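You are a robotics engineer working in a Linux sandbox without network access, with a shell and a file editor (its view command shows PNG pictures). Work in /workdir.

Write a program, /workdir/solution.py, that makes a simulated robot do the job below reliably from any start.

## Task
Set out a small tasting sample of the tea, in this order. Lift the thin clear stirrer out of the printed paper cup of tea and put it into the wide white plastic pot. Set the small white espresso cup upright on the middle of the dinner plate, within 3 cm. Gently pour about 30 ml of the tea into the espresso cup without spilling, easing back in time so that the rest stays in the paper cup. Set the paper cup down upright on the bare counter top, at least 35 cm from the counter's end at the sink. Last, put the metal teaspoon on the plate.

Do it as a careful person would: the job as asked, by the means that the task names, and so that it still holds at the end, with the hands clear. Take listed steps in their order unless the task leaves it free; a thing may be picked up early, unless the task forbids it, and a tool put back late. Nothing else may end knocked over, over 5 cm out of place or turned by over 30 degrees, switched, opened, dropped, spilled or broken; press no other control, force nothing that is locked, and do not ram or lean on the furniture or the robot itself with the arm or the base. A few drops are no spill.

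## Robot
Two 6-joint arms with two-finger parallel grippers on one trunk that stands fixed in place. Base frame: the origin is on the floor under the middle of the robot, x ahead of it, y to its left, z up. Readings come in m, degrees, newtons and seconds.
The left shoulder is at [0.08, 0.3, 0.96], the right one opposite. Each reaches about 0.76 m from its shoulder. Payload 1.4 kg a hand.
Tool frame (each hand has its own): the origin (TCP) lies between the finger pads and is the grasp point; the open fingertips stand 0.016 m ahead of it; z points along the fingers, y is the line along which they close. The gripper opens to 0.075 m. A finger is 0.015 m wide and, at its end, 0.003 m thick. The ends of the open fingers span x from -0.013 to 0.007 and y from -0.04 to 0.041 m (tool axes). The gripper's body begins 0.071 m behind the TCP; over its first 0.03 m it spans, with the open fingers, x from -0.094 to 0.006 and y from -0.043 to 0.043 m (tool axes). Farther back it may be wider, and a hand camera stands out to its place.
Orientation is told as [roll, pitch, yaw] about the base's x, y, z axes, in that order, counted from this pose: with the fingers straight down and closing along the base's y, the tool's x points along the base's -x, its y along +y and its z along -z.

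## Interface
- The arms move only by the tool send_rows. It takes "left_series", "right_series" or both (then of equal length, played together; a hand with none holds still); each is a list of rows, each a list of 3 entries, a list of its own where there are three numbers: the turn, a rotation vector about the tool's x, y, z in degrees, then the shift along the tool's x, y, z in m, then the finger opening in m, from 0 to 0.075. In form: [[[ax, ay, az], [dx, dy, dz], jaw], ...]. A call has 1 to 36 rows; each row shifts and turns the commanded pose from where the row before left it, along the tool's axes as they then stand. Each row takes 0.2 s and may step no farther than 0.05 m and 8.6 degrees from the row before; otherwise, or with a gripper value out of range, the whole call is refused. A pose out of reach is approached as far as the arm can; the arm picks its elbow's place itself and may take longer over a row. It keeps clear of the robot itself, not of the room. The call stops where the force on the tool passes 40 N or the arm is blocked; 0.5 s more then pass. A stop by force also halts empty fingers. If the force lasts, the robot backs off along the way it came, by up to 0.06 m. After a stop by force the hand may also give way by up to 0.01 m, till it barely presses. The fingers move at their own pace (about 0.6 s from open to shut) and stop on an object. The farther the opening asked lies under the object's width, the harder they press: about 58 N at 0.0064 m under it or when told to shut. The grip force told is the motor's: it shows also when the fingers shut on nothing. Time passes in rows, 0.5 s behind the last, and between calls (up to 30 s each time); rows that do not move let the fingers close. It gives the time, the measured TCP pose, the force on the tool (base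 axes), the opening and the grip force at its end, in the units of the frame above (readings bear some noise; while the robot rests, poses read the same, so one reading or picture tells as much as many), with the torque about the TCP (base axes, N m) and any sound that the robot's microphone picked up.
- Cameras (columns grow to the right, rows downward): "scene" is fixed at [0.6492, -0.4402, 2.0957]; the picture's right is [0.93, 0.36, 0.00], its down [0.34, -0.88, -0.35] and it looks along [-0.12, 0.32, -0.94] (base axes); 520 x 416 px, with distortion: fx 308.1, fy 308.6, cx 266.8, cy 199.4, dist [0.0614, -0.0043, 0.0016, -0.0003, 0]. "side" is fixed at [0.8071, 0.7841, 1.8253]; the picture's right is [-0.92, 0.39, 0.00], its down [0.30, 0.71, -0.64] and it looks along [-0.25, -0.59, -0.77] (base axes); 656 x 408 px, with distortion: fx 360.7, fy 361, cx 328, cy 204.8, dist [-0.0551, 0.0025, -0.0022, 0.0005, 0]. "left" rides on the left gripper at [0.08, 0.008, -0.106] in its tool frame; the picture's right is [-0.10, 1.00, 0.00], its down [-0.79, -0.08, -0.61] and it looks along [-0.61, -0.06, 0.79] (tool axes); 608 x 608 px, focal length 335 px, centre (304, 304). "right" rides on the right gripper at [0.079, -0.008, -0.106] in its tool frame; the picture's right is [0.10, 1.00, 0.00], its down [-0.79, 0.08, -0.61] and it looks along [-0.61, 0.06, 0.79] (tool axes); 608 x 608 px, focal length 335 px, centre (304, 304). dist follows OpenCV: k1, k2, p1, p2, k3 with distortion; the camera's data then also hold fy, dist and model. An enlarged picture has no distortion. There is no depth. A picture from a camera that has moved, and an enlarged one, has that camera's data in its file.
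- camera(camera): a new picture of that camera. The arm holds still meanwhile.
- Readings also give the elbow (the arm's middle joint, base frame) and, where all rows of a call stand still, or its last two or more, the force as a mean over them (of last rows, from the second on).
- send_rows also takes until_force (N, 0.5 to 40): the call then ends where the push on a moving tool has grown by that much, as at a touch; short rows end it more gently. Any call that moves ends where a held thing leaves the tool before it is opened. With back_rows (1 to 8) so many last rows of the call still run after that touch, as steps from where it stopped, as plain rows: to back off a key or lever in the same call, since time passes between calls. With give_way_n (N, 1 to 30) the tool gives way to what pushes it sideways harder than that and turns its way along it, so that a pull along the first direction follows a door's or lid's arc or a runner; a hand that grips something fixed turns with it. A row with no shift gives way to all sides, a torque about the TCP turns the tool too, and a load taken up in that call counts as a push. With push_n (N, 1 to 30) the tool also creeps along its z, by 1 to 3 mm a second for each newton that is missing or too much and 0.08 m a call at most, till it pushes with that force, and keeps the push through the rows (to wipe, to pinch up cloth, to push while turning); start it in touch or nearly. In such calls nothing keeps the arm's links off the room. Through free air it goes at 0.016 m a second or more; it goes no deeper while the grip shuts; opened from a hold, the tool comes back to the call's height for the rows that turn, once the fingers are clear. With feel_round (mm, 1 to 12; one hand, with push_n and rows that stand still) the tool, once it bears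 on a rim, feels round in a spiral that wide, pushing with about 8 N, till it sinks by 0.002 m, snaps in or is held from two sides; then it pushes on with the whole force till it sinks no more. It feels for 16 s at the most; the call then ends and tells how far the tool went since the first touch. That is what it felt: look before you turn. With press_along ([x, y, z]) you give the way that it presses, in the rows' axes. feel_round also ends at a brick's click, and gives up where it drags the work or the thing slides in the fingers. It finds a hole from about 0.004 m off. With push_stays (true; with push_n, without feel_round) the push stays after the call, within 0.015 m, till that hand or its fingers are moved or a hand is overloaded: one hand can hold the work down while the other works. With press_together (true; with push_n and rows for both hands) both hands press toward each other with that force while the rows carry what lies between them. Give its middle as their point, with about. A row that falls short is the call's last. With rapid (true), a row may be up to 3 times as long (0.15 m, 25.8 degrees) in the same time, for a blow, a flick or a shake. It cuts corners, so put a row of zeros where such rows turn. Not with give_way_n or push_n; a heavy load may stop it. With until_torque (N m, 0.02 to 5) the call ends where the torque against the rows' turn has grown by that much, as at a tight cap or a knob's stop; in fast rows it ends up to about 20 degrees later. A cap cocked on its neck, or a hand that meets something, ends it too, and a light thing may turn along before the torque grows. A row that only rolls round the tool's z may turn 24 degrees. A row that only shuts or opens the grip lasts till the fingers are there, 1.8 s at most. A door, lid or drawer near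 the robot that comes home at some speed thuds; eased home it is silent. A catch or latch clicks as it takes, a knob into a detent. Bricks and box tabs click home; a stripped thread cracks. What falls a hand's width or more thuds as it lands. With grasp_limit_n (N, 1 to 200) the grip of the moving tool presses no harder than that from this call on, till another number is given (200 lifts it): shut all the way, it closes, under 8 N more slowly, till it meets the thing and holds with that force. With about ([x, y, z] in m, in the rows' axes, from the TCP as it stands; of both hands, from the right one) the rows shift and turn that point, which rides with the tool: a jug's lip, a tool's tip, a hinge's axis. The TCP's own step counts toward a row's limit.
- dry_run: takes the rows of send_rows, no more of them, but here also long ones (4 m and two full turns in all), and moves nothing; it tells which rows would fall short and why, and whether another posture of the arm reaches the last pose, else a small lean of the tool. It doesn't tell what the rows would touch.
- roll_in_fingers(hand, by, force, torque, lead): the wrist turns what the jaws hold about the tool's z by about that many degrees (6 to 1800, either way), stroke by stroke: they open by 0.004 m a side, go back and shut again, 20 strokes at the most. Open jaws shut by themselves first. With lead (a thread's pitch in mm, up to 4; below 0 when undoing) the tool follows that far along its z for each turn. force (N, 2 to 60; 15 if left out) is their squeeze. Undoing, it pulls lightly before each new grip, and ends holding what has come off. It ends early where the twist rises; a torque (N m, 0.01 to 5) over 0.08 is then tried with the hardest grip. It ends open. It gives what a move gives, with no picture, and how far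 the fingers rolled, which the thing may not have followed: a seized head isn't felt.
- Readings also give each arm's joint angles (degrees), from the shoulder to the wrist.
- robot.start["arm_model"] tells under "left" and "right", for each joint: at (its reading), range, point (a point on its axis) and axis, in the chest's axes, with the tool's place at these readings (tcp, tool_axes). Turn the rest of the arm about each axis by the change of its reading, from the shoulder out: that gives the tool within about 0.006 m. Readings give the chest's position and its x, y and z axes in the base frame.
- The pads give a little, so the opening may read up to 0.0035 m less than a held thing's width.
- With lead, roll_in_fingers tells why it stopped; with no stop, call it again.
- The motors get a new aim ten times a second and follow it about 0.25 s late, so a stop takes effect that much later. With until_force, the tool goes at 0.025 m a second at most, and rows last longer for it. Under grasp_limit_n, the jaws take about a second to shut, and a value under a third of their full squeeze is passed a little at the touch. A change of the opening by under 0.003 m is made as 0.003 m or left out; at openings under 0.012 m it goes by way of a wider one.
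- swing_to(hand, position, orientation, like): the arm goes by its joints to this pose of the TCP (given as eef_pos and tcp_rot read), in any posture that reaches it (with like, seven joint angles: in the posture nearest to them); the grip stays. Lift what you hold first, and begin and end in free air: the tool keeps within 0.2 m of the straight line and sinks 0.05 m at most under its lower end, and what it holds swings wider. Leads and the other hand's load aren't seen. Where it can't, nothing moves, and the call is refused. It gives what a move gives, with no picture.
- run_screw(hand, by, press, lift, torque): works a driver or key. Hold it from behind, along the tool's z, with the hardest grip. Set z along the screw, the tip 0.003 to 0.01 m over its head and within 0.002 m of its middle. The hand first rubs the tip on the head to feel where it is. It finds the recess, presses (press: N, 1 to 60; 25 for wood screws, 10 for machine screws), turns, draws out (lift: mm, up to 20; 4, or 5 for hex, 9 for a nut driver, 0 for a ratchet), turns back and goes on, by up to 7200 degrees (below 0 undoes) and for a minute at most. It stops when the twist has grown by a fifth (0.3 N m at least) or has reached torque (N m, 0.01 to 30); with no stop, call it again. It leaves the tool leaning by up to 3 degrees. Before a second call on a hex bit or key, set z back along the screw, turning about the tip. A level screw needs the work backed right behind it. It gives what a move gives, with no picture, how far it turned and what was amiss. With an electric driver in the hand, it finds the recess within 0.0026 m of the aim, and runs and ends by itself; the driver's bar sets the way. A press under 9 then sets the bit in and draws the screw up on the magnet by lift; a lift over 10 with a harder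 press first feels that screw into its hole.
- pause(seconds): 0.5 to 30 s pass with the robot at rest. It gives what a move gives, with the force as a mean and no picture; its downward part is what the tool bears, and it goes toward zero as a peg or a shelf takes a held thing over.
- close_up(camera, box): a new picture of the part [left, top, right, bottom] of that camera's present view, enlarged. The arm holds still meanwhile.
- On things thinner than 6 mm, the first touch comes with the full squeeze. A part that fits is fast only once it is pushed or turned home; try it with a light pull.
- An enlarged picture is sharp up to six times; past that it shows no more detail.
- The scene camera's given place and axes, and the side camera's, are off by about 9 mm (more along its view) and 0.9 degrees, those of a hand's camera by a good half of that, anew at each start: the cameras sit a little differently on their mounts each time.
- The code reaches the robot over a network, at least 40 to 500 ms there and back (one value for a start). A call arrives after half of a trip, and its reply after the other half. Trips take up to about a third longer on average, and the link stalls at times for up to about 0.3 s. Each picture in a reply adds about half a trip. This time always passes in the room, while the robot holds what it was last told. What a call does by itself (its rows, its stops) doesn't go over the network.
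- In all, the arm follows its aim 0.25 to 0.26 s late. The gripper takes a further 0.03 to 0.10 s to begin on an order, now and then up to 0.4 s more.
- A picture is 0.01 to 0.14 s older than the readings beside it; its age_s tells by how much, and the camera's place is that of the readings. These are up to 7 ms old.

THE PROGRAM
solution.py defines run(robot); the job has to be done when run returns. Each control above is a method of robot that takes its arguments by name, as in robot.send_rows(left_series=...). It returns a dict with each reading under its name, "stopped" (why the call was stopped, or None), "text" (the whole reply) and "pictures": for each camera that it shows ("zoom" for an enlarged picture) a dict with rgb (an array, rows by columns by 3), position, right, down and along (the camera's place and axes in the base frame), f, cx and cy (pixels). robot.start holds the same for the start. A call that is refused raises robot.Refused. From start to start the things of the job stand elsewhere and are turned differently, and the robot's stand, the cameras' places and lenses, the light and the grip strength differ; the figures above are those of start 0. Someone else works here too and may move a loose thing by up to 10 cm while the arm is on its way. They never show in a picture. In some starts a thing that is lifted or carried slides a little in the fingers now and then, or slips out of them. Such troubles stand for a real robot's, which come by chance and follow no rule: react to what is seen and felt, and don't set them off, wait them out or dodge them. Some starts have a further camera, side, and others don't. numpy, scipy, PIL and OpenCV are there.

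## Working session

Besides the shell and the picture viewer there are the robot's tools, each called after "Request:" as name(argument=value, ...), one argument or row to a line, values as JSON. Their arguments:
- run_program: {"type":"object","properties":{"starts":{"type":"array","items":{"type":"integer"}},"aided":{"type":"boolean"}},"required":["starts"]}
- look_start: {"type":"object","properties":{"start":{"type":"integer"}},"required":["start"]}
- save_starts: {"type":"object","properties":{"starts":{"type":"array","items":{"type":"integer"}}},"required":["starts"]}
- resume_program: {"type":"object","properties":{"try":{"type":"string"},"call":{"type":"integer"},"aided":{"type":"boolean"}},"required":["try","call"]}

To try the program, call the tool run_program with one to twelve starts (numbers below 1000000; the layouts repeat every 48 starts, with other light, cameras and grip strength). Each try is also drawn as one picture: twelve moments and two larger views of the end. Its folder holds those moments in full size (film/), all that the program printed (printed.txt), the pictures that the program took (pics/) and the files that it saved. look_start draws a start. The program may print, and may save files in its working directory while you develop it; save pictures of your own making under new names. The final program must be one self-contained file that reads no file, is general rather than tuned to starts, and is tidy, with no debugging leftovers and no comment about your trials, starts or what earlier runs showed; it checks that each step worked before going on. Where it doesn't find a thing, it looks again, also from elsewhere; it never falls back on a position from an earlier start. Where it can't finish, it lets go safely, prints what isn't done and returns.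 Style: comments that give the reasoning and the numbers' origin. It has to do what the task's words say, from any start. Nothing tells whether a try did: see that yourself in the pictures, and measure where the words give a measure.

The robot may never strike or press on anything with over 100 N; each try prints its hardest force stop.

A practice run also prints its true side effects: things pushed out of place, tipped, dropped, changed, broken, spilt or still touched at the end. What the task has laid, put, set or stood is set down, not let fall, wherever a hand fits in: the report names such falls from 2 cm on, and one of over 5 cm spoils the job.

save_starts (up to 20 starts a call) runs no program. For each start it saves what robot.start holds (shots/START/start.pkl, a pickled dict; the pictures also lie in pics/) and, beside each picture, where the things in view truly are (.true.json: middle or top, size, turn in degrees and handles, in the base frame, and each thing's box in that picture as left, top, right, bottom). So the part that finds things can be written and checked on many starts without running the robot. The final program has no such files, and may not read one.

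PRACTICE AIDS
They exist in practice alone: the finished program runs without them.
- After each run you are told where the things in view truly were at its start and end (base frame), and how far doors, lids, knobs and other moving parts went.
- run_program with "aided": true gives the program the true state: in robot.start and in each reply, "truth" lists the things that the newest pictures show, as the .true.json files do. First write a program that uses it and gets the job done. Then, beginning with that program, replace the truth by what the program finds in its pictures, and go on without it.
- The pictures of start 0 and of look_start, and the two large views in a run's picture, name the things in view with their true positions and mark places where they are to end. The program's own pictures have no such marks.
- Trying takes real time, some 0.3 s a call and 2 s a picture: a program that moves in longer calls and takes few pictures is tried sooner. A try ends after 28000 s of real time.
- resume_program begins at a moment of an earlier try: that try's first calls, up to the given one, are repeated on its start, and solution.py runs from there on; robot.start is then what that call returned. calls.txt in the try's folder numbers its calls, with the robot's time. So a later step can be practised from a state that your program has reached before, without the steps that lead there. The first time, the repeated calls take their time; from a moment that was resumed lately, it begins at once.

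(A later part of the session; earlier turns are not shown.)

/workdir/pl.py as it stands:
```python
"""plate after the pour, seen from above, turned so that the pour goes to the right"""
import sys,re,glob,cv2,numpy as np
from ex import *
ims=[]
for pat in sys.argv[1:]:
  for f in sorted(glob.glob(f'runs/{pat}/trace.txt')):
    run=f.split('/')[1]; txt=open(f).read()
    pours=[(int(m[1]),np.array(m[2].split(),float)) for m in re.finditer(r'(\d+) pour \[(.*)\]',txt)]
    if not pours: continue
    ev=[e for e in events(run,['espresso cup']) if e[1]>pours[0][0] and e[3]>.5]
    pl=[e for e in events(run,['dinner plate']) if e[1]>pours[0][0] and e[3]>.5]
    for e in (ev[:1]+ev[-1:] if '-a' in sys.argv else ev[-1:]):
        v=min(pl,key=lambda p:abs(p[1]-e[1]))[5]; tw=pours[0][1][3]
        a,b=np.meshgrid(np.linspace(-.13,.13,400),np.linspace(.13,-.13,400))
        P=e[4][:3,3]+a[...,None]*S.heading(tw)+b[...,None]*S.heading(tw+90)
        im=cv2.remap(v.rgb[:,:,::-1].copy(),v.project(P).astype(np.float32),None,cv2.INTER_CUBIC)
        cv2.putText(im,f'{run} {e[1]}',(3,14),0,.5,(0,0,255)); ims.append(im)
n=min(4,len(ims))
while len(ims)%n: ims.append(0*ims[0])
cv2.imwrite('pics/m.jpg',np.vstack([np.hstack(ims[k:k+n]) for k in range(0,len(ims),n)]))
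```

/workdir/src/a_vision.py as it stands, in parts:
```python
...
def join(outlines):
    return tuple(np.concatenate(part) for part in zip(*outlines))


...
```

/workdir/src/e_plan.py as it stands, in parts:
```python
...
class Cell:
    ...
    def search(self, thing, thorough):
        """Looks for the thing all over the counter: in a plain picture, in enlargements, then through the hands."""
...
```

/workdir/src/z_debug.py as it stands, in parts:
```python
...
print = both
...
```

Request:
run_program(
  starts=[189,191,227,232,234,235,196,215,192,211],
)

```text
start 189: the program ran to its end; ended at 328 s after 199 calls; force stops 0; side effects: none; picture: runs/036_start189/film.png
truly, at the start (base frame, m): drink stirrer middle [0.559, -0.505, 0.907], turned -92.0 degrees; deli pot middle [0.695, -0.5, 0.881], turned 82.0 degrees; espresso cup middle [0.459, -0.341, 0.878], turned 69.0 degrees; dinner plate middle [0.667, -0.23, 0.862], turned -99.0 degrees; paper cup middle [0.55, -0.498, 0.894], turned -90.0 degrees; cooled counter top top [0.71, 0.55, 0.85], turned -90.0 degrees; teaspoon middle [0.369, -0.52, 0.857], turned -19.0 degrees; ham pack middle [0.43, 0.15, 0.855], turned -90.0 degrees; cooled counter defrost button middle [0.322, -0.541, 0.678], slid to -0.0 (shut 0.0, open 0.004); cooled counter standby button middle [0.322, -0.541, 0.663], slid to -0.0 (shut 0.0, open 0.004); mince portion middle [0.66, 0.27, 0.889], turned 56.0 degrees; mince portion middle [0.66, 0.37, 0.889], turned 67.0 degrees; mince portion middle [0.66, 0.47, 0.889], turned -174.0 degrees; prep board middle [0.71, 0.37, 0.859], turned -88.0 degrees; mince portion middle [0.76, 0.37, 0.889], turned -101.0 degrees; mince portion middle [0.76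, 0.47, 0.889], turned 175.0 degrees
truly, at the end (base frame, m): drink stirrer middle [0.704, -0.49, 0.89], turned -40.0 degrees; deli pot middle [0.695, -0.5, 0.881], turned 82.0 degrees; espresso cup middle [0.676, -0.224, 0.883], turned 41.0 degrees; dinner plate middle [0.667, -0.23, 0.862], turned -99.0 degrees; paper cup middle [0.542, -0.055, 0.894], turned -43.0 degrees; cooled counter top top [0.71, 0.55, 0.85], turned -90.0 degrees; teaspoon middle [0.643, -0.162, 0.875], turned 25.0 degrees
truly, parts that move: cooled counter defrost button slides from 0 (shut) to 4 (open) mm: -0 at the start, -0 to -0 on the way, -0 at the end; cooled counter standby button slides from 0 (shut) to 4 (open) mm: -0 at the start, -0 to -0 on the way, -0 at the end; burger press ram slides from 0 (shut) to 97 (open) mm: -0 at the start, -0 to -0 on the way, -0 at the end; burger press lever turns from 0 (shut) to 92 (open) degrees: -0 at the start, -0 to -0 on the way, -0 at the end; condenser panel turns from 0 (shut) to 95 (open) degrees: 0 at the start, 0 to 0 on the way, 0 at the end
While trying to put the teaspoon on the plate: the teaspoon has slipped out of the fingers.
All done; the sample reads 30 ml.

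start 191: the program ran to its end; ended at 329 s after 168 calls; force stops 0; side effects: none; picture: runs/036_start191/film.png
truly, at the start (base frame, m): drink stirrer middle [0.559, -0.505, 0.907], turned -92.0 degrees; deli pot middle [0.663, -0.532, 0.881], turned 45.0 degrees; espresso cup middle [0.372, -0.299, 0.878], turned -5.0 degrees; dinner plate middle [0.667, -0.269, 0.862], turned -14.0 degrees; paper cup middle [0.55, -0.498, 0.894], turned -90.0 degrees; cooled counter top top [0.71, 0.55, 0.85], turned -90.0 degrees; teaspoon middle [0.531, -0.637, 0.857], turned 115.0 degrees; ham pack middle [0.43, 0.15, 0.855], turned -90.0 degrees; cooled counter defrost button middle [0.322, -0.541, 0.678], slid to -0.0 (shut 0.0, open 0.004); cooled counter standby button middle [0.322, -0.541, 0.663], slid to -0.0 (shut 0.0, open 0.004); mince portion middle [0.66, 0.27, 0.889], turned 56.0 degrees; mince portion middle [0.66, 0.37, 0.889], turned 67.0 degrees; mince portion middle [0.66, 0.47, 0.889], turned -174.0 degrees; prep board middle [0.71, 0.37, 0.859], turned -88.0 degrees; mince portion middle [0.76, 0.37, 0.889], turned -101.0 degrees; mince portion middle [0.76, 0.47, 0.889], turned 175.0 degrees
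truly, at the end (base frame, m): drink stirrer middle [0.66, -0.545, 0.89], turned -19.0 degrees; deli pot middle [0.663, -0.532, 0.881], turned 45.0 degrees; espresso cup middle [0.68, -0.27, 0.883], turned -6.0 degrees; dinner plate middle [0.667, -0.269, 0.862], turned -14.0 degrees; paper cup middle [0.52, -0.094, 0.894], turned -48.0 degrees; cooled counter top top [0.71, 0.55, 0.85], turned -90.0 degrees; teaspoon middle [0.662, -0.341, 0.875], turned 177.0 degrees
truly, parts that move: cooled counter defrost button slides from 0 (shut) to 4 (open) mm: -0 at the start, -0 to -0 on the way, -0 at the end; cooled counter standby button slides from 0 (shut) to 4 (open) mm: -0 at the start, -0 to -0 on the way, -0 at the end; burger press ram slides from 0 (shut) to 97 (open) mm: -0 at the start, -0 to -0 on the way, -0 at the end; burger press lever turns from 0 (shut) to 92 (open) degrees: -0 at the start, -0 to -0 on the way, -0 at the end
All done; the sample reads 31 ml.

start 227: the program ran to its end; ended at 294 s after 165 calls; force stops 0; side effects: none; picture: runs/036_start227/film.png
truly, at the start (base frame, m): drink stirrer middle [0.559, -0.505, 0.907], turned -92.0 degrees; deli pot middle [0.686, -0.57, 0.881], turned -172.0 degrees; espresso cup middle [0.424, -0.244, 0.878], turned 40.0 degrees; dinner plate middle [0.683, -0.237, 0.862], turned -27.0 degrees; paper cup middle [0.55, -0.498, 0.894], turned -90.0 degrees; cooled counter top top [0.71, 0.55, 0.85], turned -90.0 degrees; teaspoon middle [0.425, -0.503, 0.857], turned -61.0 degrees; ham pack middle [0.43, 0.15, 0.855], turned -90.0 degrees; cooled counter defrost button middle [0.322, -0.541, 0.678], slid to -0.0 (shut 0.0, open 0.004); cooled counter standby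 button middle [0.322, -0.541, 0.663], slid to -0.0 (shut 0.0, open 0.004); mince portion middle [0.66, 0.27, 0.889], turned 56.0 degrees; mince portion middle [0.66, 0.37, 0.889], turned 67.0 degrees; mince portion middle [0.66, 0.47, 0.889], turned -174.0 degrees; prep board middle [0.71, 0.37, 0.859], turned -88.0 degrees; mince portion middle [0.76, 0.37, 0.889], turned -101.0 degrees; mince portion middle [0.76, 0.47, 0.889], turned 175.0 degrees
truly, at the end (base frame, m): drink stirrer middle [0.688, -0.557, 0.89], turned -9.0 degrees; deli pot middle [0.686, -0.57, 0.881], turned -172.0 degrees; espresso cup middle [0.693, -0.232, 0.883], turned 25.0 degrees; dinner plate middle [0.683, -0.237, 0.862], turned -27.0 degrees; paper cup middle [0.521, -0.08, 0.894], turned -39.0 degrees; cooled counter top top [0.71, 0.55, 0.85], turned -90.0 degrees; teaspoon middle [0.674, -0.172, 0.874], turned 16.0 degrees
truly, parts that move: cooled counter defrost button slides from 0 (shut) to 4 (open) mm: -0 at the start, -0 to -0 on the way, -0 at the end; cooled counter standby button slides from 0 (shut) to 4 (open) mm: -0 at the start, -0 to -0 on the way, -0 at the end; burger press ram slides from 0 (shut) to 97 (open) mm: -0 at the start, -0 to -0 on the way, -0 at the end; burger press lever turns from 0 (shut) to 92 (open) degrees: -0 at the start, -0 to -0 on the way, -0 at the end
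All done; the sample reads 30 ml.

start 232: the program ran to its end; ended at 323 s after 200 calls; force stops 0; side effects: none; picture: runs/036_start232/film.png
truly, at the start (base frame, m): deli pot middle [0.69, -0.527, 0.881], turned 32.0 degrees; espresso cup middle [0.408, -0.218, 0.878], turned 137.0 degrees; dinner plate middle [0.67, -0.274, 0.862], turned -104.0 degrees; paper cup middle [0.55, -0.498, 0.894], turned -90.0 degrees; cooled counter top top [0.71, 0.55, 0.85], turned -90.0 degrees; teaspoon middle [0.502, -0.6, 0.857], turned 31.0 degrees; ham pack middle [0.43, 0.15, 0.855], turned -90.0 degrees; cooled counter defrost button middle [0.322, -0.541, 0.678], slid to -0.0 (shut 0.0, open 0.004); mince portion middle [0.66, 0.27, 0.889], turned 56.0 degrees; cooled counter standby button middle [0.322, -0.541, 0.663], slid to -0.0 (shut 0.0, open 0.004); mince portion middle [0.66, 0.37, 0.889], turned 67.0 degrees; mince portion middle [0.66, 0.47, 0.889], turned -174.0 degrees; prep board middle [0.71, 0.37, 0.859], turned -88.0 degrees; mince portion middle [0.76, 0.37, 0.889], turned -101.0 degrees; mince portion middle [0.76, 0.47, 0.889], turned 175.0 degrees
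truly, at the end (base frame, m): drink stirrer middle [0.676, -0.532, 0.891], turned 131.0 degrees; deli pot middle [0.69, -0.527, 0.881], turned 32.0 degrees; espresso cup middle [0.671, -0.27, 0.883], turned 162.0 degrees; dinner plate middle [0.67, -0.274, 0.862], turned -104.0 degrees; paper cup middle [0.534, -0.083, 0.894], turned -47.0 degrees; cooled counter top top [0.71, 0.55, 0.85], turned -90.0 degrees; teaspoon middle [0.658, -0.211, 0.873], turned 21.0 degrees
truly, parts that move: cooled counter defrost button slides from 0 (shut) to 4 (open) mm: -0 at the start, -0 to -0 on the way, -0 at the end; cooled counter standby button slides from 0 (shut) to 4 (open) mm: -0 at the start, -0 to -0 on the way, -0 at the end; burger press ram slides from 0 (shut) to 97 (open) mm: -0 at the start, -0 to -0 on the way, -0 at the end; burger press lever turns from 0 (shut) to 92 (open) degrees: -0 at the start, -0 to -0 on the way, -0 at the end
While trying to put the teaspoon on the plate: the teaspoon has slipped out of the fingers.
All done; the sample reads 30 ml.

start 234: the program ran to its end; ended at 339 s after 223 calls; force stops 0; side effects: none; picture: runs/036_start234/film.png
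truly, at the start (base frame, m): drink stirrer middle [0.559, -0.505, 0.907], turned -92.0 degrees; deli pot middle [0.713, -0.569, 0.881], turned -172.0 degrees; espresso cup middle [0.364, -0.272, 0.878], turned -55.0 degrees; dinner plate middle [0.702, -0.225, 0.862], turned 95.0 degrees; paper cup middle [0.55, -0.498, 0.894], turned -90.0 degrees; cooled counter top top [0.71, 0.55, 0.85], turned -90.0 degrees; teaspoon middle [0.567, -0.612, 0.857], turned 35.0 degrees; ham pack middle [0.43, 0.15, 0.855], turned -90.0 degrees; cooled counter defrost button middle [0.322, -0.541, 0.678], slid to -0.0 (shut 0.0, open 0.004); cooled counter standby button middle [0.322, -0.541, 0.663], slid to -0.0 (shut 0.0, open 0.004); mince portion middle [0.66, 0.27, 0.889], turned 56.0 degrees; mince portion middle [0.66, 0.37, 0.889], turned 67.0 degrees; mince portion middle [0.66, 0.47, 0.889], turned -174.0 degrees; prep board middle [0.71, 0.37, 0.859], turned -88.0 degrees; mince portion middle [0.76, 0.37, 0.889], turned -101.0 degrees; mince portion middle [0.76, 0.47, 0.889], turned 175.0 degrees
truly, at the end (base frame, m): drink stirrer middle [0.714, -0.554, 0.891], turned -19.0 degrees; deli pot middle [0.713, -0.569, 0.881], turned -172.0 degrees; espresso cup middle [0.712, -0.229, 0.883], turned -24.0 degrees; dinner plate middle [0.702, -0.225, 0.862], turned 95.0 degrees; paper cup middle [0.547, -0.065, 0.894], turned -46.0 degrees; cooled counter top top [0.71, 0.55, 0.85], turned -90.0 degrees; teaspoon middle [0.685, -0.159, 0.871], turned 44.0 degrees
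truly, parts that move: cooled counter defrost button slides from 0 (shut) to 4 (open) mm: -0 at the start, -0 to -0 on the way, -0 at the end; cooled counter standby button slides from 0 (shut) to 4 (open) mm: -0 at the start, -0 to -0 on the way, -0 at the end; burger press ram slides from 0 (shut) to 97 (open) mm: -0 at the start, -0 to -0 on the way, -0 at the end; burger press lever turns from 0 (shut) to 92 (open) degrees: -0 at the start, -0 to -0 on the way, -0 at the end
While trying to put the teaspoon on the plate: the teaspoon has slipped out of the fingers.
While trying to put the teaspoon on the plate: the teaspoon has slipped out of the fingers.
All done; the sample reads 36 ml.

start 235: the program ran to its end; ended at 297 s after 170 calls; force stops 0; side effects: none; picture: runs/036_start235/film.png
truly, at the start (base frame, m): drink stirrer middle [0.559, -0.405, 0.907], turned -92.0 degrees; deli pot middle [0.685, -0.509, 0.881], turned 123.0 degrees; espresso cup middle [0.336, -0.163, 0.878], turned 95.0 degrees; dinner plate middle [0.678, -0.148, 0.862], turned -29.0 degrees; paper cup middle [0.55, -0.398, 0.894], turned -90.0 degrees; cooled counter top top [0.71, 0.65, 0.85], turned -90.0 degrees; teaspoon middle [0.496, -0.533, 0.857], turned -121.0 degrees; ham pack middle [0.43, 0.25, 0.855], turned -90.0 degrees; mince portion middle [0.66, 0.37, 0.889], turned 56.0 degrees; cooled counter defrost button middle [0.322, -0.441, 0.678], slid to -0.0 (shut 0.0, open 0.004); cooled counter standby button middle [0.322, -0.441, 0.663], slid to -0.0 (shut 0.0, open 0.004); mince portion middle [0.66, 0.47, 0.889], turned 67.0 degrees; prep board middle [0.71, 0.47, 0.859], turned -88.0 degrees; mince portion middle [0.66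, 0.57, 0.889], turned -174.0 degrees; mince portion middle [0.76, 0.47, 0.889], turned -101.0 degrees; deep steel pan middle [0.592, -0.818, 0.94], turned -1.0 degrees
truly, at the end (base frame, m): drink stirrer middle [0.683, -0.523, 0.892], turned -112.0 degrees; deli pot middle [0.685, -0.509, 0.881], turned 123.0 degrees; espresso cup middle [0.687, -0.14, 0.883], turned 46.0 degrees; dinner plate middle [0.678, -0.148, 0.862], turned -29.0 degrees; paper cup middle [0.489, -0.024, 0.894], turned -41.0 degrees; cooled counter top top [0.71, 0.65, 0.85], turned -90.0 degrees; teaspoon middle [0.658, -0.088, 0.869], turned -140.0 degrees
truly, parts that move: cooled counter defrost button slides from 0 (shut) to 4 (open) mm: -0 at the start, -0 to -0 on the way, -0 at the end; cooled counter standby button slides from 0 (shut) to 4 (open) mm: -0 at the start, -0 to -0 on the way, -0 at the end; burger press ram slides from 0 (shut) to 97 (open) mm: -0 at the start, -0 to -0 on the way, -0 at the end; burger press lever turns from 0 (shut) to 92 (open) degrees: -0 at the start, -0 to -0 on the way, -0 at the end
All done; the sample reads 36 ml.

start 196: the program ran to its end; ended at 321 s after 199 calls; force stops 0; side effects: none; picture: runs/036_start196/film.png
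truly, at the start (base frame, m): drink stirrer middle [0.659, -0.105, 0.907], turned -92.0 degrees; deli pot middle [0.785, -0.22, 0.881], turned 73.0 degrees; espresso cup middle [0.469, 0.066, 0.878], turned 108.0 degrees; dinner plate middle [0.769, 0.191, 0.862], turned 104.0 degrees; paper cup middle [0.65, -0.098, 0.894], turned -90.0 degrees; cooled counter top top [0.81, 0.95, 0.85], turned -90.0 degrees; teaspoon middle [0.441, -0.24, 0.857], turned 59.0 degrees; cooled counter defrost button middle [0.422, -0.141, 0.678], slid to -0.0 (shut 0.0, open 0.004); cooled counter standby button middle [0.422, -0.141, 0.663], slid to -0.0 (shut 0.0, open 0.004); ham pack middle [0.53, 0.55, 0.855], turned -90.0 degrees; deep steel pan middle [0.692, -0.518, 0.94], turned -1.0 degrees
truly, at the end (base frame, m): drink stirrer middle [0.784, -0.233, 0.891], turned -175.0 degrees; deli pot middle [0.785, -0.22, 0.881], turned 73.0 degrees; espresso cup middle [0.751, 0.198, 0.883], turned 159.0 degrees; dinner plate middle [0.769, 0.191, 0.862], turned 104.0 degrees; paper cup middle [0.587, 0.369, 0.894], turned -37.0 degrees; cooled counter top top [0.81, 0.95, 0.85], turned -90.0 degrees; teaspoon middle [0.768, 0.254, 0.873], turned 5.0 degrees; ham pack middle [0.53, 0.55, 0.855], turned -90.0 degrees
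truly, parts that move: cooled counter defrost button slides from 0 (shut) to 4 (open) mm: -0 at the start, -0 to -0 on the way, -0 at the end; cooled counter standby button slides from 0 (shut) to 4 (open) mm: -0 at the start, -0 to -0 on the way, -0 at the end; burger press ram slides from 0 (shut) to 97 (open) mm: -0 at the start, -0 to -0 on the way, -0 at the end; burger press lever turns from 0 (shut) to 92 (open) degrees: -0 at the start, -0 to -0 on the way, -0 at the end
All done; the sample reads 31 ml.

start 215: the program ran to its end; ended at 282 s after 168 calls; force stops 0; side effects: none; picture: runs/036_start215/film.png
truly, at the start (base frame, m): drink stirrer middle [0.559, -0.405, 0.907], turned -92.0 degrees; deli pot middle [0.667, -0.469, 0.881], turned -126.0 degrees; espresso cup middle [0.395, -0.194, 0.878], turned -69.0 degrees; dinner plate middle [0.739, -0.148, 0.862], turned -75.0 degrees; paper cup middle [0.55, -0.398, 0.894], turned -90.0 degrees; cooled counter top top [0.71, 0.65, 0.85], turned -90.0 degrees; teaspoon middle [0.379, -0.563, 0.857], turned -8.0 degrees; ham pack middle [0.43, 0.25, 0.855], turned -90.0 degrees; cooled counter defrost button middle [0.322, -0.441, 0.678], slid to -0.0 (shut 0.0, open 0.004); mince portion middle [0.66, 0.37, 0.889], turned 56.0 degrees; cooled counter standby button middle [0.322, -0.441, 0.663], slid to -0.0 (shut 0.0, open 0.004); mince portion middle [0.66, 0.47, 0.889], turned 67.0 degrees; prep board middle [0.71, 0.47, 0.859], turned -88.0 degrees; mince portion middle [0.66, 0.57, 0.889], turned -174.0 degrees; mince portion middle [0.76, 0.47, 0.889], turned -101.0 degrees; deep steel pan middle [0.592, -0.818, 0.94], turned -1.0 degrees
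truly, at the end (base frame, m): drink stirrer middle [0.674, -0.458, 0.891], turned -29.0 degrees; deli pot middle [0.667, -0.469, 0.881], turned -126.0 degrees; espresso cup middle [0.735, -0.157, 0.883], turned -29.0 degrees; dinner plate middle [0.739, -0.148, 0.862], turned -75.0 degrees; paper cup middle [0.535, -0.023, 0.894], turned -55.0 degrees; cooled counter top top [0.71, 0.65, 0.85], turned -90.0 degrees; teaspoon middle [0.699, -0.101, 0.869], turned 20.0 degrees
truly, parts that move: cooled counter defrost button slides from 0 (shut) to 4 (open) mm: -0 at the start, -0 to -0 on the way, -0 at the end; cooled counter standby button slides from 0 (shut) to 4 (open) mm: -0 at the start, -0 to -0 on the way, -0 at the end; burger press ram slides from 0 (shut) to 97 (open) mm: -0 at the start, -0 to -0 on the way, -0 at the end; burger press lever turns from 0 (shut) to 92 (open) degrees: -0 at the start, -0 to -0 on the way, -0 at the end
All done; the sample reads 31 ml.

start 192: the program ran to its end; ended at 309 s after 169 calls; force stops 0; side effects: none; picture: runs/036_start192/film.png
truly, at the start (base frame, m): drink stirrer middle [0.559, -0.505, 0.907], turned -92.0 degrees; deli pot middle [0.686, -0.525, 0.881], turned 169.0 degrees; espresso cup middle [0.432, -0.27, 0.878], turned 137.0 degrees; dinner plate middle [0.72, -0.246, 0.862], turned -102.0 degrees; paper cup middle [0.55, -0.498, 0.894], turned -90.0 degrees; cooled counter top top [0.71, 0.55, 0.85], turned -90.0 degrees; teaspoon middle [0.363, -0.652, 0.857], turned -30.0 degrees; ham pack middle [0.43, 0.15, 0.855], turned -90.0 degrees; cooled counter defrost button middle [0.322, -0.541, 0.678], slid to -0.0 (shut 0.0, open 0.004); cooled counter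 standby button middle [0.322, -0.541, 0.663], slid to -0.0 (shut 0.0, open 0.004); mince portion middle [0.66, 0.27, 0.889], turned 56.0 degrees; mince portion middle [0.66, 0.37, 0.889], turned 67.0 degrees; mince portion middle [0.66, 0.47, 0.889], turned -174.0 degrees; prep board middle [0.71, 0.37, 0.859], turned -88.0 degrees; mince portion middle [0.76, 0.37, 0.889], turned -101.0 degrees; mince portion middle [0.76, 0.47, 0.889], turned 175.0 degrees
truly, at the end (base frame, m): drink stirrer middle [0.688, -0.539, 0.891], turned 172.0 degrees; deli pot middle [0.686, -0.525, 0.881], turned 169.0 degrees; espresso cup middle [0.712, -0.242, 0.883], turned 173.0 degrees; dinner plate middle [0.72, -0.246, 0.862], turned -102.0 degrees; paper cup middle [0.553, -0.084, 0.894], turned -45.0 degrees; cooled counter top top [0.71, 0.55, 0.85], turned -90.0 degrees; teaspoon middle [0.71, -0.312, 0.874], turned -18.0 degrees
truly, parts that move: cooled counter defrost button slides from 0 (shut) to 4 (open) mm: -0 at the start, -0 to -0 on the way, -0 at the end; cooled counter standby button slides from 0 (shut) to 4 (open) mm: -0 at the start, -0 to -0 on the way, -0 at the end; burger press ram slides from 0 (shut) to 97 (open) mm: -0 at the start, -0 to -0 on the way, -0 at the end; burger press lever turns from 0 (shut) to 92 (open) degrees: -0 at the start, -0 to -0 on the way, -0 at the end
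All done; the sample reads 31 ml.

start 211: the program ran to its end; ended at 346 s after 205 calls; force stops 0; side effects: none; picture: runs/036_start211/film.png
truly, at the start (base frame, m): drink stirrer middle [0.609, -0.055, 0.907], turned -92.0 degrees; deli pot middle [0.792, -0.178, 0.881], turned 83.0 degrees; espresso cup middle [0.482, 0.146, 0.878], turned -148.0 degrees; dinner plate middle [0.739, 0.239, 0.862], turned -32.0 degrees; paper cup middle [0.6, -0.048, 0.894], turned -90.0 degrees; cooled counter top top [0.76, 1.0, 0.85], turned -90.0 degrees; teaspoon middle [0.484, -0.131, 0.857], turned -131.0 degrees; cooled counter defrost button middle [0.372, -0.091, 0.678], slid to -0.0 (shut 0.0, open 0.004); ham pack middle [0.48, 0.6, 0.855], turned -90.0 degrees; cooled counter standby button middle [0.372, -0.091, 0.663], slid to -0.0 (shut 0.0, open 0.004); deep steel pan middle [0.642, -0.468, 0.94], turned -1.0 degrees
truly, at the end (base frame, m): drink stirrer middle [0.786, -0.166, 0.893], turned -79.0 degrees; deli pot middle [0.793, -0.178, 0.881], turned 83.0 degrees; espresso cup middle [0.721, 0.238, 0.883], turned -174.0 degrees; dinner plate middle [0.739, 0.239, 0.862], turned -33.0 degrees; paper cup middle [0.656, 0.45, 0.894], turned -43.0 degrees; cooled counter top top [0.76, 1.0, 0.85], turned -90.0 degrees; teaspoon middle [0.721, 0.302, 0.873], turned -176.0 degrees; ham pack middle [0.48, 0.6, 0.855], turned -90.0 degrees
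truly, parts that move: cooled counter defrost button slides from 0 (shut) to 4 (open) mm: -0 at the start, -0 to -0 on the way, -0 at the end; cooled counter standby button slides from 0 (shut) to 4 (open) mm: -0 at the start, -0 to -0 on the way, -0 at the end; burger press ram slides from 0 (shut) to 97 (open) mm: -0 at the start, -0 to -0 on the way, -0 at the end; burger press lever turns from 0 (shut) to 92 (open) degrees: -0 at the start, -0 to -0 on the way, -0 at the end
While trying to look over the counter: the left arm was stopped: stopped in row 16 (left hand): the held thing left the tool; the commanded pose is now the measured one.
While trying to set the paper cup down: the left arm was stopped: stopped in row 9 (left hand): the held thing left the tool; the commanded pose is now the measured one.
All done; the sample reads 31 ml.
```

```bash
cd /workdir && python pl.py '03[56]*' && for r in runs/03[56]*; do echo $r $(grep -E " tilt \[| level " $r/trace.txt | grep -v overhead | sed -E 's/ +/ /g' | cut -c1-60 | tr '\n' ';'); done | cut -c1-330
```

```text
runs/035_start188 80 level [ 0.0418 70.9482 0. ]; 97 tilt [16.5 0.6 62.35 62.43]; 106 level [ 0.0182 17.4511 0. ]; 112 tilt [30. 0.41 65.89 65.95]; 121 level [ 0.0268 32.952 0. ];
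runs/035_start221 82 level [ 0.0416 70.5048 0. ]; 99 tilt [16.5 0.6 62.46 62.16]; 108 level [0 0 0]; 108 level [ 0.0142 11.4833 1. ]; 114 tilt [30. 1.43 67.03 66.89]; 123 level [ 0.0256 30.7108 0. ];
runs/036_start189 80 level [ 0.0422 71.8376 0. ]; 99 tilt [16.5 0.6 62.11 61.99]; 108 level [ 0.016 14.0338 0. ]; 114 tilt [30. 1.2 66.42 66.59]; 123 level [ 0.0228 25.5539 0. ]; 129 tilt [30. 2.52 67.74 67.42]; 138 level [ 0.0252 29.9679 0. ];
runs/036_start191 81 level [ 0.0416 70.5048 0. ]; 99 tilt [16.5 0.6 62.46 62.58]; 108 level [ 0.0164 14.6302 0. ]; 114 tilt [30. 0.66 66.26 66.14]; 123 level [ 0.026 31.4558 0. ];
runs/036_start192 82 level [ 0.0422 71.8376 0. ]; 99 tilt [16.5 0.6 62.11 61.82]; 108 level [ 0.016 14.0338 0. ]; 114 tilt [30. 1.03 66.25 66.72]; 123 level [ 0.0256 30.7108 0. ];
runs/036_start196 83 level [ 0.042 71.3925 0. ]; 102 tilt [16.5 0.6 62.23 62.4 ]; 111 level [ 0.0148 12.3095 0. ]; 117 tilt [30. 1.68 67.03 67.45]; 126 level [ 0.0256 30.7108 0. ];
runs/036_start211 84 level [ 0.0416 70.5048 0. ]; 103 tilt [16.5 0.6 62.46 62.66]; 112 level [ 0.0182 17.4511 0. ]; 118 tilt [30. 1.12 66.73 66.84]; 129 level [ 0.026 31.4558 0. ];
runs/036_start215 81 level [ 0.042 71.3925 0. ]; 98 tilt [16.5 0.6 62.23 61.95]; 107 level [ 0.0154 13.1596 0. ]; 113 tilt [30. 1.39 66.73 67. ]; 122 level [ 0.026 31.4558 0. ];
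runs/036_start227 79 level [ 0.0416 70.5048 0. ]; 96 tilt [16.5 0.6 62.46 61.96]; 105 level [ 0.0166 14.9325 1. ]; 111 tilt [30. 0.79 66.39 66.21]; 120 level [ 0.0254 30.3391 0. ];
runs/036_start232 83 level [ 0.0416 70.5048 0. ]; 100 tilt [16.5 0.6 62.46 62.03]; 109 level [ 0.016 14.0338 0. ]; 115 tilt [30. 0.78 66.39 66.3 ]; 124 level [ 0.025 29.5972 0. ];
runs/036_start234 79 level [ 0.0418 70.9482 0. ]; 97 tilt [16.5 0.6 62.35 62.48]; 106 level [0 0 0]; 106 level [ 0.0162 14.3306 1. ]; 112 tilt [30. 2.45 67.93 67.99]; 121 level [ 0.0282 35.5905 0. ];
runs/036_start235 82 level [ 0.0422 71.8376 0. ]; 100 tilt [16.5 0.6 62.11 62.2 ]; 110 level [0.0124 9.1439 0. ]; 116 tilt [30. 2.55 67.77 68.07]; 125 level [ 0.0284 35.9696 0. ];
```

View /workdir/pics/m.jpg

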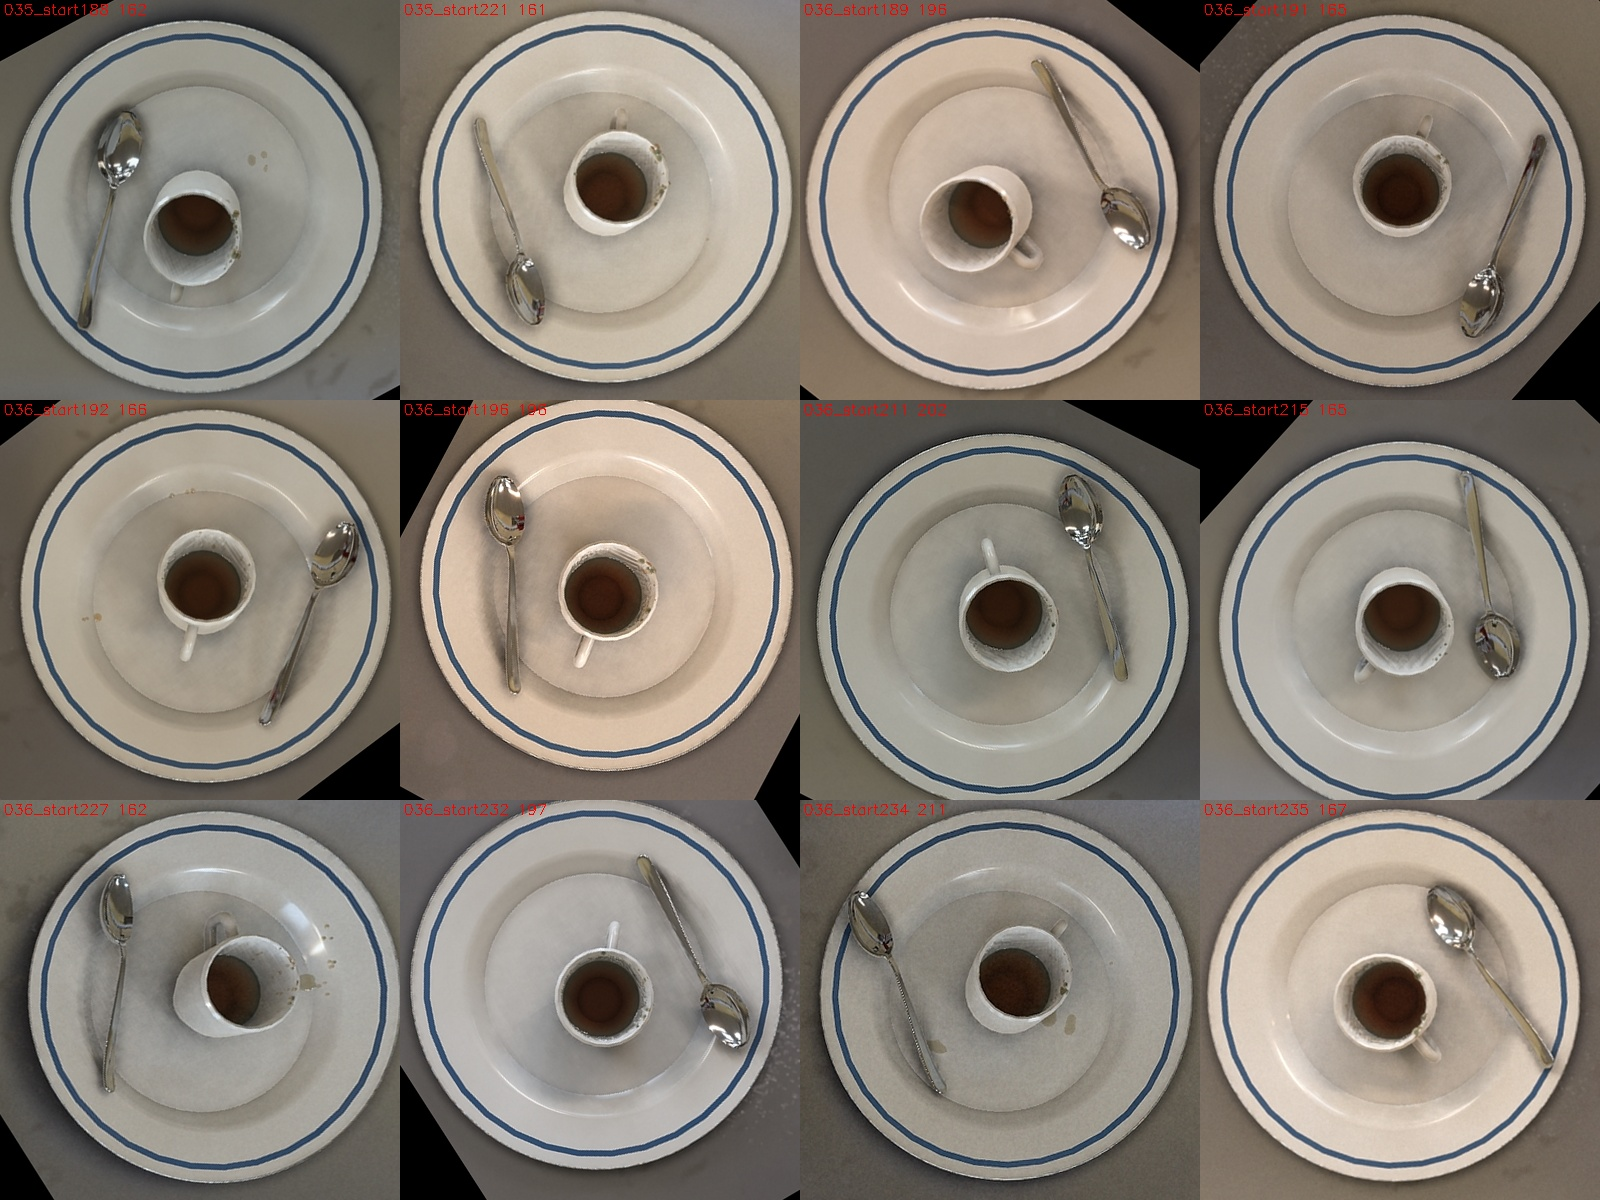

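```bash
cd /workdir && for r in 189 232 234; do echo == $r; grep -B4 -A1 "While" runs/036_start$r/trace.txt | sed -E 's/ +/ /g' | cut -c1-170; done; echo == 211; grep -E "^(9[0-9]|1[0-4][0-9]) t=.* l " runs/036_start211/trace.txt | sed -E 's/.*^//; s/\[[^]]*\]//g; s/ +/ /g' | cut -c1-60 | tr '\n' ';'
```

```text
== 189
159 t=274.1 r 3 [ 0.3585 -0.5081 0.8685] [0.5, -41.1, -20.5] F [-1.0, 1.0, 6.6] w 0.033 0.1 
160 t=275.3 r 3 [ 0.3586 -0.5082 0.8682] [0.7, -41.3, -20.6] F [-2.5, -0.3, 8.9] w 0.033 0.0 
161 t=278.6 r 1 [ 0.3617 -0.5073 0.8682] [1.1, -42.3, -21.0] F [-1.1, 0.2, 3.7] w 0.0053 23.0 
162 t=280.6 r 6 [ 0.3636 -0.5102 0.9108] [0.0, -43.7, -20.5] F [0.5, -0.1, 0.1] w 0.0 42.2 stopped in row 5 (right hand): the held thing left the tool; the commanded pose
While trying to put the teaspoon on the plate: the teaspoon has slipped out of the fingers.
163 t=281.6 r 1 [ 0.3635 -0.5103 0.9108] [-0.1, -43.7, -20.5] F [0.4, -1.0, 0.6] w 0.022 0.0 
== 232
151 t=253.9 r 3 [ 0.4857 -0.623 0.8696] [-1.0, -39.2, 15.6] F [3.3, -6.7, 4.7] w 0.035 0.3 
152 t=256.9 r 1 [ 0.4864 -0.6229 0.869 ] [-1.2, -39.5, 15.5] F [-2.7, -0.1, 3.5] w 0.0056 20.6 
153 t=258.8 r 6 [ 0.4871 -0.6232 0.9143] [-2.7, -39.6, 16.4] F [-2.6, 1.0, -3.2] w 0.0056 21.0 
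154 t=261.5 r 15 [ 0.4991 -0.4454 0.9472] [-3.7, -40.7, 19.2] F [0.6, -0.2, -0.1] w 0.0 38.7 stopped in row 8 (right hand): the held thing left the tool; the commanded po
While trying to put the teaspoon on the plate: the teaspoon has slipped out of the fingers.
155 t=262.6 r 1 [ 0.4991 -0.4454 0.9472] [-3.7, -40.7, 19.2] F [0.4, 0.4, 0.6] w 0.022 0.1 
== 234
145 t=237.8 r 3 [ 0.5566 -0.6364 0.8685] [-9.8, -46.1, 25.8] F [-6.6, 3.1, 0.8] w 0.0334 0.0 
146 t=240.9 r 1 [ 0.5621 -0.6399 0.8702] [-11.7, -47.3, 27.1] F [-1.1, 1.6, 1.1] w 0.0022 19.3 
147 t=242.7 r 6 [ 0.5638 -0.643 0.9211] [-14.3, -47.3, 28.7] F [-7.2, 5.5, -3.3] w 0.0022 19.9 
148 t=244.7 r 18 [ 0.5486 -0.5241 0.9506] [-15.3, -48.8, 29.6] F [-1.3, 0.8, -0.4] w 0.0001 0.1 stopped in row 7 (right hand): the held thing left the tool; the commanded
While trying to put the teaspoon on the plate: the teaspoon has slipped out of the fingers.
149 t=245.6 r 1 [ 0.5484 -0.5234 0.9501] [-15.2, -48.7, 29.6] F [-0.3, -0.1, -0.1] w 0.0221 0.2 
--
169 t=270.7 r 3 [ 0.4818 -0.629 0.8689] [-9.2, -45.9, 22.4] F [-2.6, 1.7, 2.6] w 0.0328 0.1 
170 t=271.9 r 3 [ 0.4821 -0.6293 0.8687] [-9.3, -45.9, 22.4] F [-0.9, -0.1, 4.7] w 0.0328 0.5 
171 t=275.0 r 1 [ 0.4848 -0.6307 0.8686] [-10.2, -46.7, 23.1] F [-0.8, -0.6, 3.5] w 0.0022 20.3 
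172 t=276.8 r 6 [ 0.4866 -0.6339 0.9126] [-12.1, -46.6, 24.3] F [-0.5, 0.3, -1.9] w 0.0 0.1 stopped in row 6 (right hand): the held thing left the tool; the commanded pos
While trying to put the teaspoon on the plate: the teaspoon has slipped out of the fingers.
173 t=277.8 r 1 [ 0.4866 -0.6342 0.9117] [-12.0, -46.6, 24.3] F [-0.3, -0.6, -0.4] w 0.022 0.0 
== 211
90 t=141.7 l 8 F w 0.0748 0.0 ;92 t=143.2 l 3 F w 0.0748 0.1 ;93 t=144.4 l 3 F w 0.0748 0.1 ;94 t=146.0 l 1 F w 0.0588 12.1 ;95 t=147.8 l 6 F w 0.0568 10.5 ;97 t=151.5 l 14 F w 0.0568 10.2 ;98 t=152.7 l 1 F w 0.0551 16.1 ;100 t=158.4 l 20 F w 0.0547 16.1 ;102 t=161.1 l 6 F w 0.0547 16.4 ;103 t=163.3 l 8 F w 0.0547 16.5 ;104 t=165.2 l 6 F w 0.0547 16.4 ;105 t=168.8 l 15 F w 0.0547 15.6 ;106 t=172.8 l 16 F w 0.0547 16.0 ;113 t=192.1 l 19 F w 0.0547 16.1 ;115 t=198.3 l 21 F w 0.0547 16.0 ;117 t=201.0 l 5 F w 0.0547 16.3 ;118 t=203.0 l 7 F w 0.0547 16.0 ;119 t=204.8 l 6 F w 0.0547 15.9 ;120 t=208.8 l 17 F w 0.0547 15.7 ;121 t=212.9 l 16 F w 0.0541 11.5 stopped in row 16 (left han;122 t=214.7 l 6 F w 0.0541 11.4 ;123 t=216.0 l 3 F w 0.0541 11.7 ;130 t=235.2 l 10 F w 0.053 7.7 stopped in row 9 (left hand):;131 t=236.2 l 1 F w 0.051 13.4 ;132 t=237.8 l 5 F w 0.051 13.2 ;133 t=239.1 l 3 F w 0.051 13.2 ;136 t=242.7 l 5 F w 0.051 13.2 ;138 t=246.6 l 4 F w 0.051 13.1 ;139 t=248.8 l 8 F w 0.051 12.9 ;140 t=250.0 l 3 F w 0.051 13.3 ;141 t=251.2 l 3 F w 0.051 13.1 ;142 t=252.2 l 1 F w 0.0748 0.0 ;143 t=254.4 l 8 F w 0.0748 0.1 ;144 t=256.0 l 5 F w 0.0748 0.1 ;145 t=259.6 l 15 F w 0.0748 0.0 ;
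```

```bash
cd /workdir && python - <<'E'
import re,glob
rows=[]
for f in sorted(glob.glob('runs/02[127]*/trace.txt')+glob.glob('runs/03[56]*/trace.txt')):
    L=open(f).read().splitlines(); on=False
    for k,l in enumerate(L):
        if 'plan teaspoon' in l: on=True; plan=l.split()[-5:]
        m=re.search(r' [lr] 1 \[.*\] w ([\d.]+) ([\d.]+)',l)
        if on and m and float(m[2])>10:
            on=False; nxt='\n'.join(L[k:k+12]); nxt=nxt.split('w 0.02')[0]
            rows.append((float(m[1]),'left the tool' in nxt,f.split('/')[1][4:],plan[-1]))
rows.sort()
print(' '.join('%.1f%s'%(1000*r[0],'*(%s p%s)'%r[2:] if r[1] else '') for r in rows))
E
ls runs/036_start211/dbg*grip_paper*; grep "grip paper" runs/036_start211/trace.txt | sed -E 's/ +/ /g' | cut -c1-150
```

```text
0.0 1.8 2.0 2.0 2.0 2.0 2.1 2.1 2.2 2.2 2.2 2.2*(start234 p45.0) 2.2*(start234 p45.0) 2.3 4.9 5.0 5.0 5.0 5.0 5.0 5.1 5.1 5.3 5.3*(start189 p52.0) 5.4 5.4 5.4 5.4 5.5 5.5 5.5 5.5 5.5 5.6 5.6 5.6 5.6 5.6 5.6 5.6 5.6 5.6*(start232 p52.0) 5.6*(start5 p45.0) 5.6*(start5 p45.0) 5.7 5.7 5.8 5.8 5.8 5.8 5.8 5.9 5.9 5.9 5.9*(start36 p40.0) 6.0 6.2 6.3
runs/036_start211/dbg_096_grip_paper.jpg
runs/036_start211/dbg_099_grip_paper.jpg
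runs/036_start211/dbg_101_grip_paper.jpg
runs/036_start211/dbg_114_grip_paper.jpg
runs/036_start211/dbg_116_grip_paper.jpg
runs/036_start211/dbg_137_grip_paper.jpg
 96 grip paper cup 0.75 [-0.3 1.2 -0.5] [-0.3 0.5 0.2]
 99 grip paper cup 0.57 [0.8 0.2 0.2] [-0.2 -0. 0.2]
 101 grip paper cup 0.61 [0.5 0.2 0.1] [-0.2 -0. 0.2]
 114 grip paper cup 0.59 [-0.4 -0.1 -0.5] [-0. 0.1 0. ]
 116 grip paper cup 0.55 [ 0.8 -0.3 -0.4] [ 0.4 -0.3 -0.7]
 137 grip paper cup 0.74 [-5.6 -1.3 4.2] [ 0.1 9.1 -0.1]
```

```bash
cd /workdir && cat mkstate.py; ls rp/*.pkl; for r in 036_start227 036_start234 035_start188; do grep -B9 -m1 " tilt \[" runs/$r/trace.txt | sed -E 's/ +/ /g' | cut -c1-70 | tail -8; done
```

```text
"""replays a dev run with its own program to a call and keeps a light state"""
import sys,os,pickle,cv2,numpy as np,tools,lg,importlib.util,types
run,stop=sys.argv[1],int(sys.argv[2])
spec=importlib.util.spec_from_file_location('solution',f'runs/{run}/solution.py'); S=importlib.util.module_from_spec(spec); sys.modules['solution']=S; spec.loader.exec_module(S)
L=lg.log(run); start=int(run.split('start')[1])
class Stop(BaseException): pass
class R:
    class Refused(Exception): pass
    def __init__(s): s.start=tools.load(start); s.n=0
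    def __getattr__(s,name):
        def f(**kw):
            if s.n>=stop: save(); os._exit(0)
            e=L[s.n]; assert e[0]==name,(s.n,e[0],name); s.n+=1
            r=dict(e[2])
            if name=='send_rows': r={**e[3],**r}
            if 'pictures' in r: r['pictures']={k:{**p,'rgb':cv2.imdecode(p['rgb'],1)} for k,p in r['pictures'].items()}
            return r
        return f
def save():
    job.robot=job.steps=None; job.readings={k:v for k,v in job.readings.items() if k!='pictures'}
    for t in (job.plate,job.pot,job.cup,job.espresso,job.spoon): t.view=None
    l=job.overhead.lens; l.rgb=l.lab=l.clear=None
    pickle.dump(job,open(f'/workdir/rp/{run}.pkl','wb')); sys.stdout.write('\n'.join(S.LINES[-2:])+'\n'); sys.stdout.flush()
rb=R(); job=S.Job(rb); os.makedirs(f'/workdir/rp/{run}',exist_ok=True); os.chdir(f'/workdir/rp/{run}')
job.work()
rp/027_start35.pkl
rp/027_start40.pkl
rp/027_start42.pkl
rp/027_start43.pkl
 92 grip paper cup 0.81 [0.2 0.1 0.3] [ 0.4 0.4 -0.5]
 92 sight dinner plate ok {'dinner': 0.84, 'espresso': 0.76} z 1.0 cha
93 t=152.3 r 20 [ 0.6475 -0.1987 0.9664] [43.2, -23.7, -47.4] F [-5.2,
 94 grip paper cup 0.73 [0.3 1. 0.1] [-0.4 0.1 0.7]
 94 sight dinner plate ok {'dinner': 0.98, 'espresso': 0.81} z 1.0 cha
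95 t=154.6 r 5 [ 0.6509 -0.1998 0.9528] [45.2, -20.3, -47.9] F [-2.4, 
96 t=156.7 r 7 [ 0.6516 -0.2026 0.9585] [50.2, -12.4, -49.2] F [-4.4, 
 96 tilt [16.5 0.6 62.46 61.96]
 93 grip paper cup 0.71 [ 0.3 0.5 -0.2] [-0.1 -0.4 -0. ]
 93 sight dinner plate ok {'dinner': 0.86, 'espresso': 0.77} z 1.0 cha
94 t=132.2 r 19 [ 0.6868 -0.2055 0.9665] [49.2, -27.0, -50.5] F [-9.0,
 95 grip paper cup 0.77 [0.4 0.4 0.3] [-0.1 -0.6 0.1]
 95 sight dinner plate ok {'dinner': 0.98, 'espresso': 0.82} z 1.0 cha
96 t=134.2 r 5 [ 0.6871 -0.2067 0.9535] [50.6, -23.1, -50.7] F [-8.1, 
97 t=136.3 r 8 [ 0.6884 -0.2074 0.9561] [55.6, -14.1, -51.0] F [-1.4, 
 97 tilt [16.5 0.6 62.35 62.48]
 93 grip paper cup 0.75 [ 0.1 0.2 -0.1] [-0. -0.3 -0. ]
 93 sight dinner plate ok {'dinner': 0.83, 'espresso': 0.84} z 0.9 cha
94 t=131.7 r 19 [ 0.6538 -0.2862 0.9663] [-41.4, -21.4, 58.8] F [1.2, 
 95 grip paper cup 0.7 [ 1. -0.6 -0.1] [ 0. -0.4 -0. ]
 95 sight dinner plate ok {'dinner': 0.91, 'espresso': 0.89} z 0.8 cha
96 t=134.3 r 5 [ 0.6572 -0.2846 0.9553] [-43.2, -17.2, 59.0] F [-1.8, 
97 t=136.3 r 7 [ 0.6565 -0.282 0.9552] [-47.2, -8.1, 59.9] F [-4.7, -0
 97 tilt [16.5 0.6 62.35 62.43]
```

Request:
save_starts(
  starts=[227,234,188],
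)

```text
shots/227: start.pkl, pics/000_scene.true.json, pics/000_right.true.json, pics/000_left.true.json, pics/000_side.true.json
shots/234: start.pkl, pics/000_scene.true.json, pics/000_right.true.json, pics/000_left.true.json, pics/000_side.true.json
shots/188: start.pkl, pics/000_scene.true.json, pics/000_right.true.json, pics/000_left.true.json, pics/000_side.true.json
```

```bash
cd /workdir && for r in 036_start227 036_start234 035_start188; do grep -n "" runs/$r/calls.txt | sed -n '94,97p' | cut -c1-110; done; grep -n "^11[89]\|^120" runs/027_start40/calls.txt | cut -c1-100; grep -B3 -m1 " tilt \[" runs/027_start40/trace.txt | cut -c1-40
```

```text
94:94 152.3 s send_rows
95:95 152.6 s camera
96:96 154.6 s send_rows
97:97 156.7 s send_rows
94:94 127.5 s camera
95:95 132.2 s send_rows
96:96 132.3 s camera
97:97 134.2 s send_rows
94:94 127.0 s camera
95:95 131.7 s send_rows
96:96 131.8 s camera
97:97 134.3 s send_rows
118:118 155.4 s camera
119:119 160.3 s send_rows
120:120 160.6 s camera
  119 sight dinner plate ok {'dinner': 0
120 t=162.5 r 5 [ 0.6862 -0.3153  0.9565
121 t=165.4 r 11 [ 0.6866 -0.3134  0.955
  121 tilt [16.5  -0.6  61.26 61.43]
```

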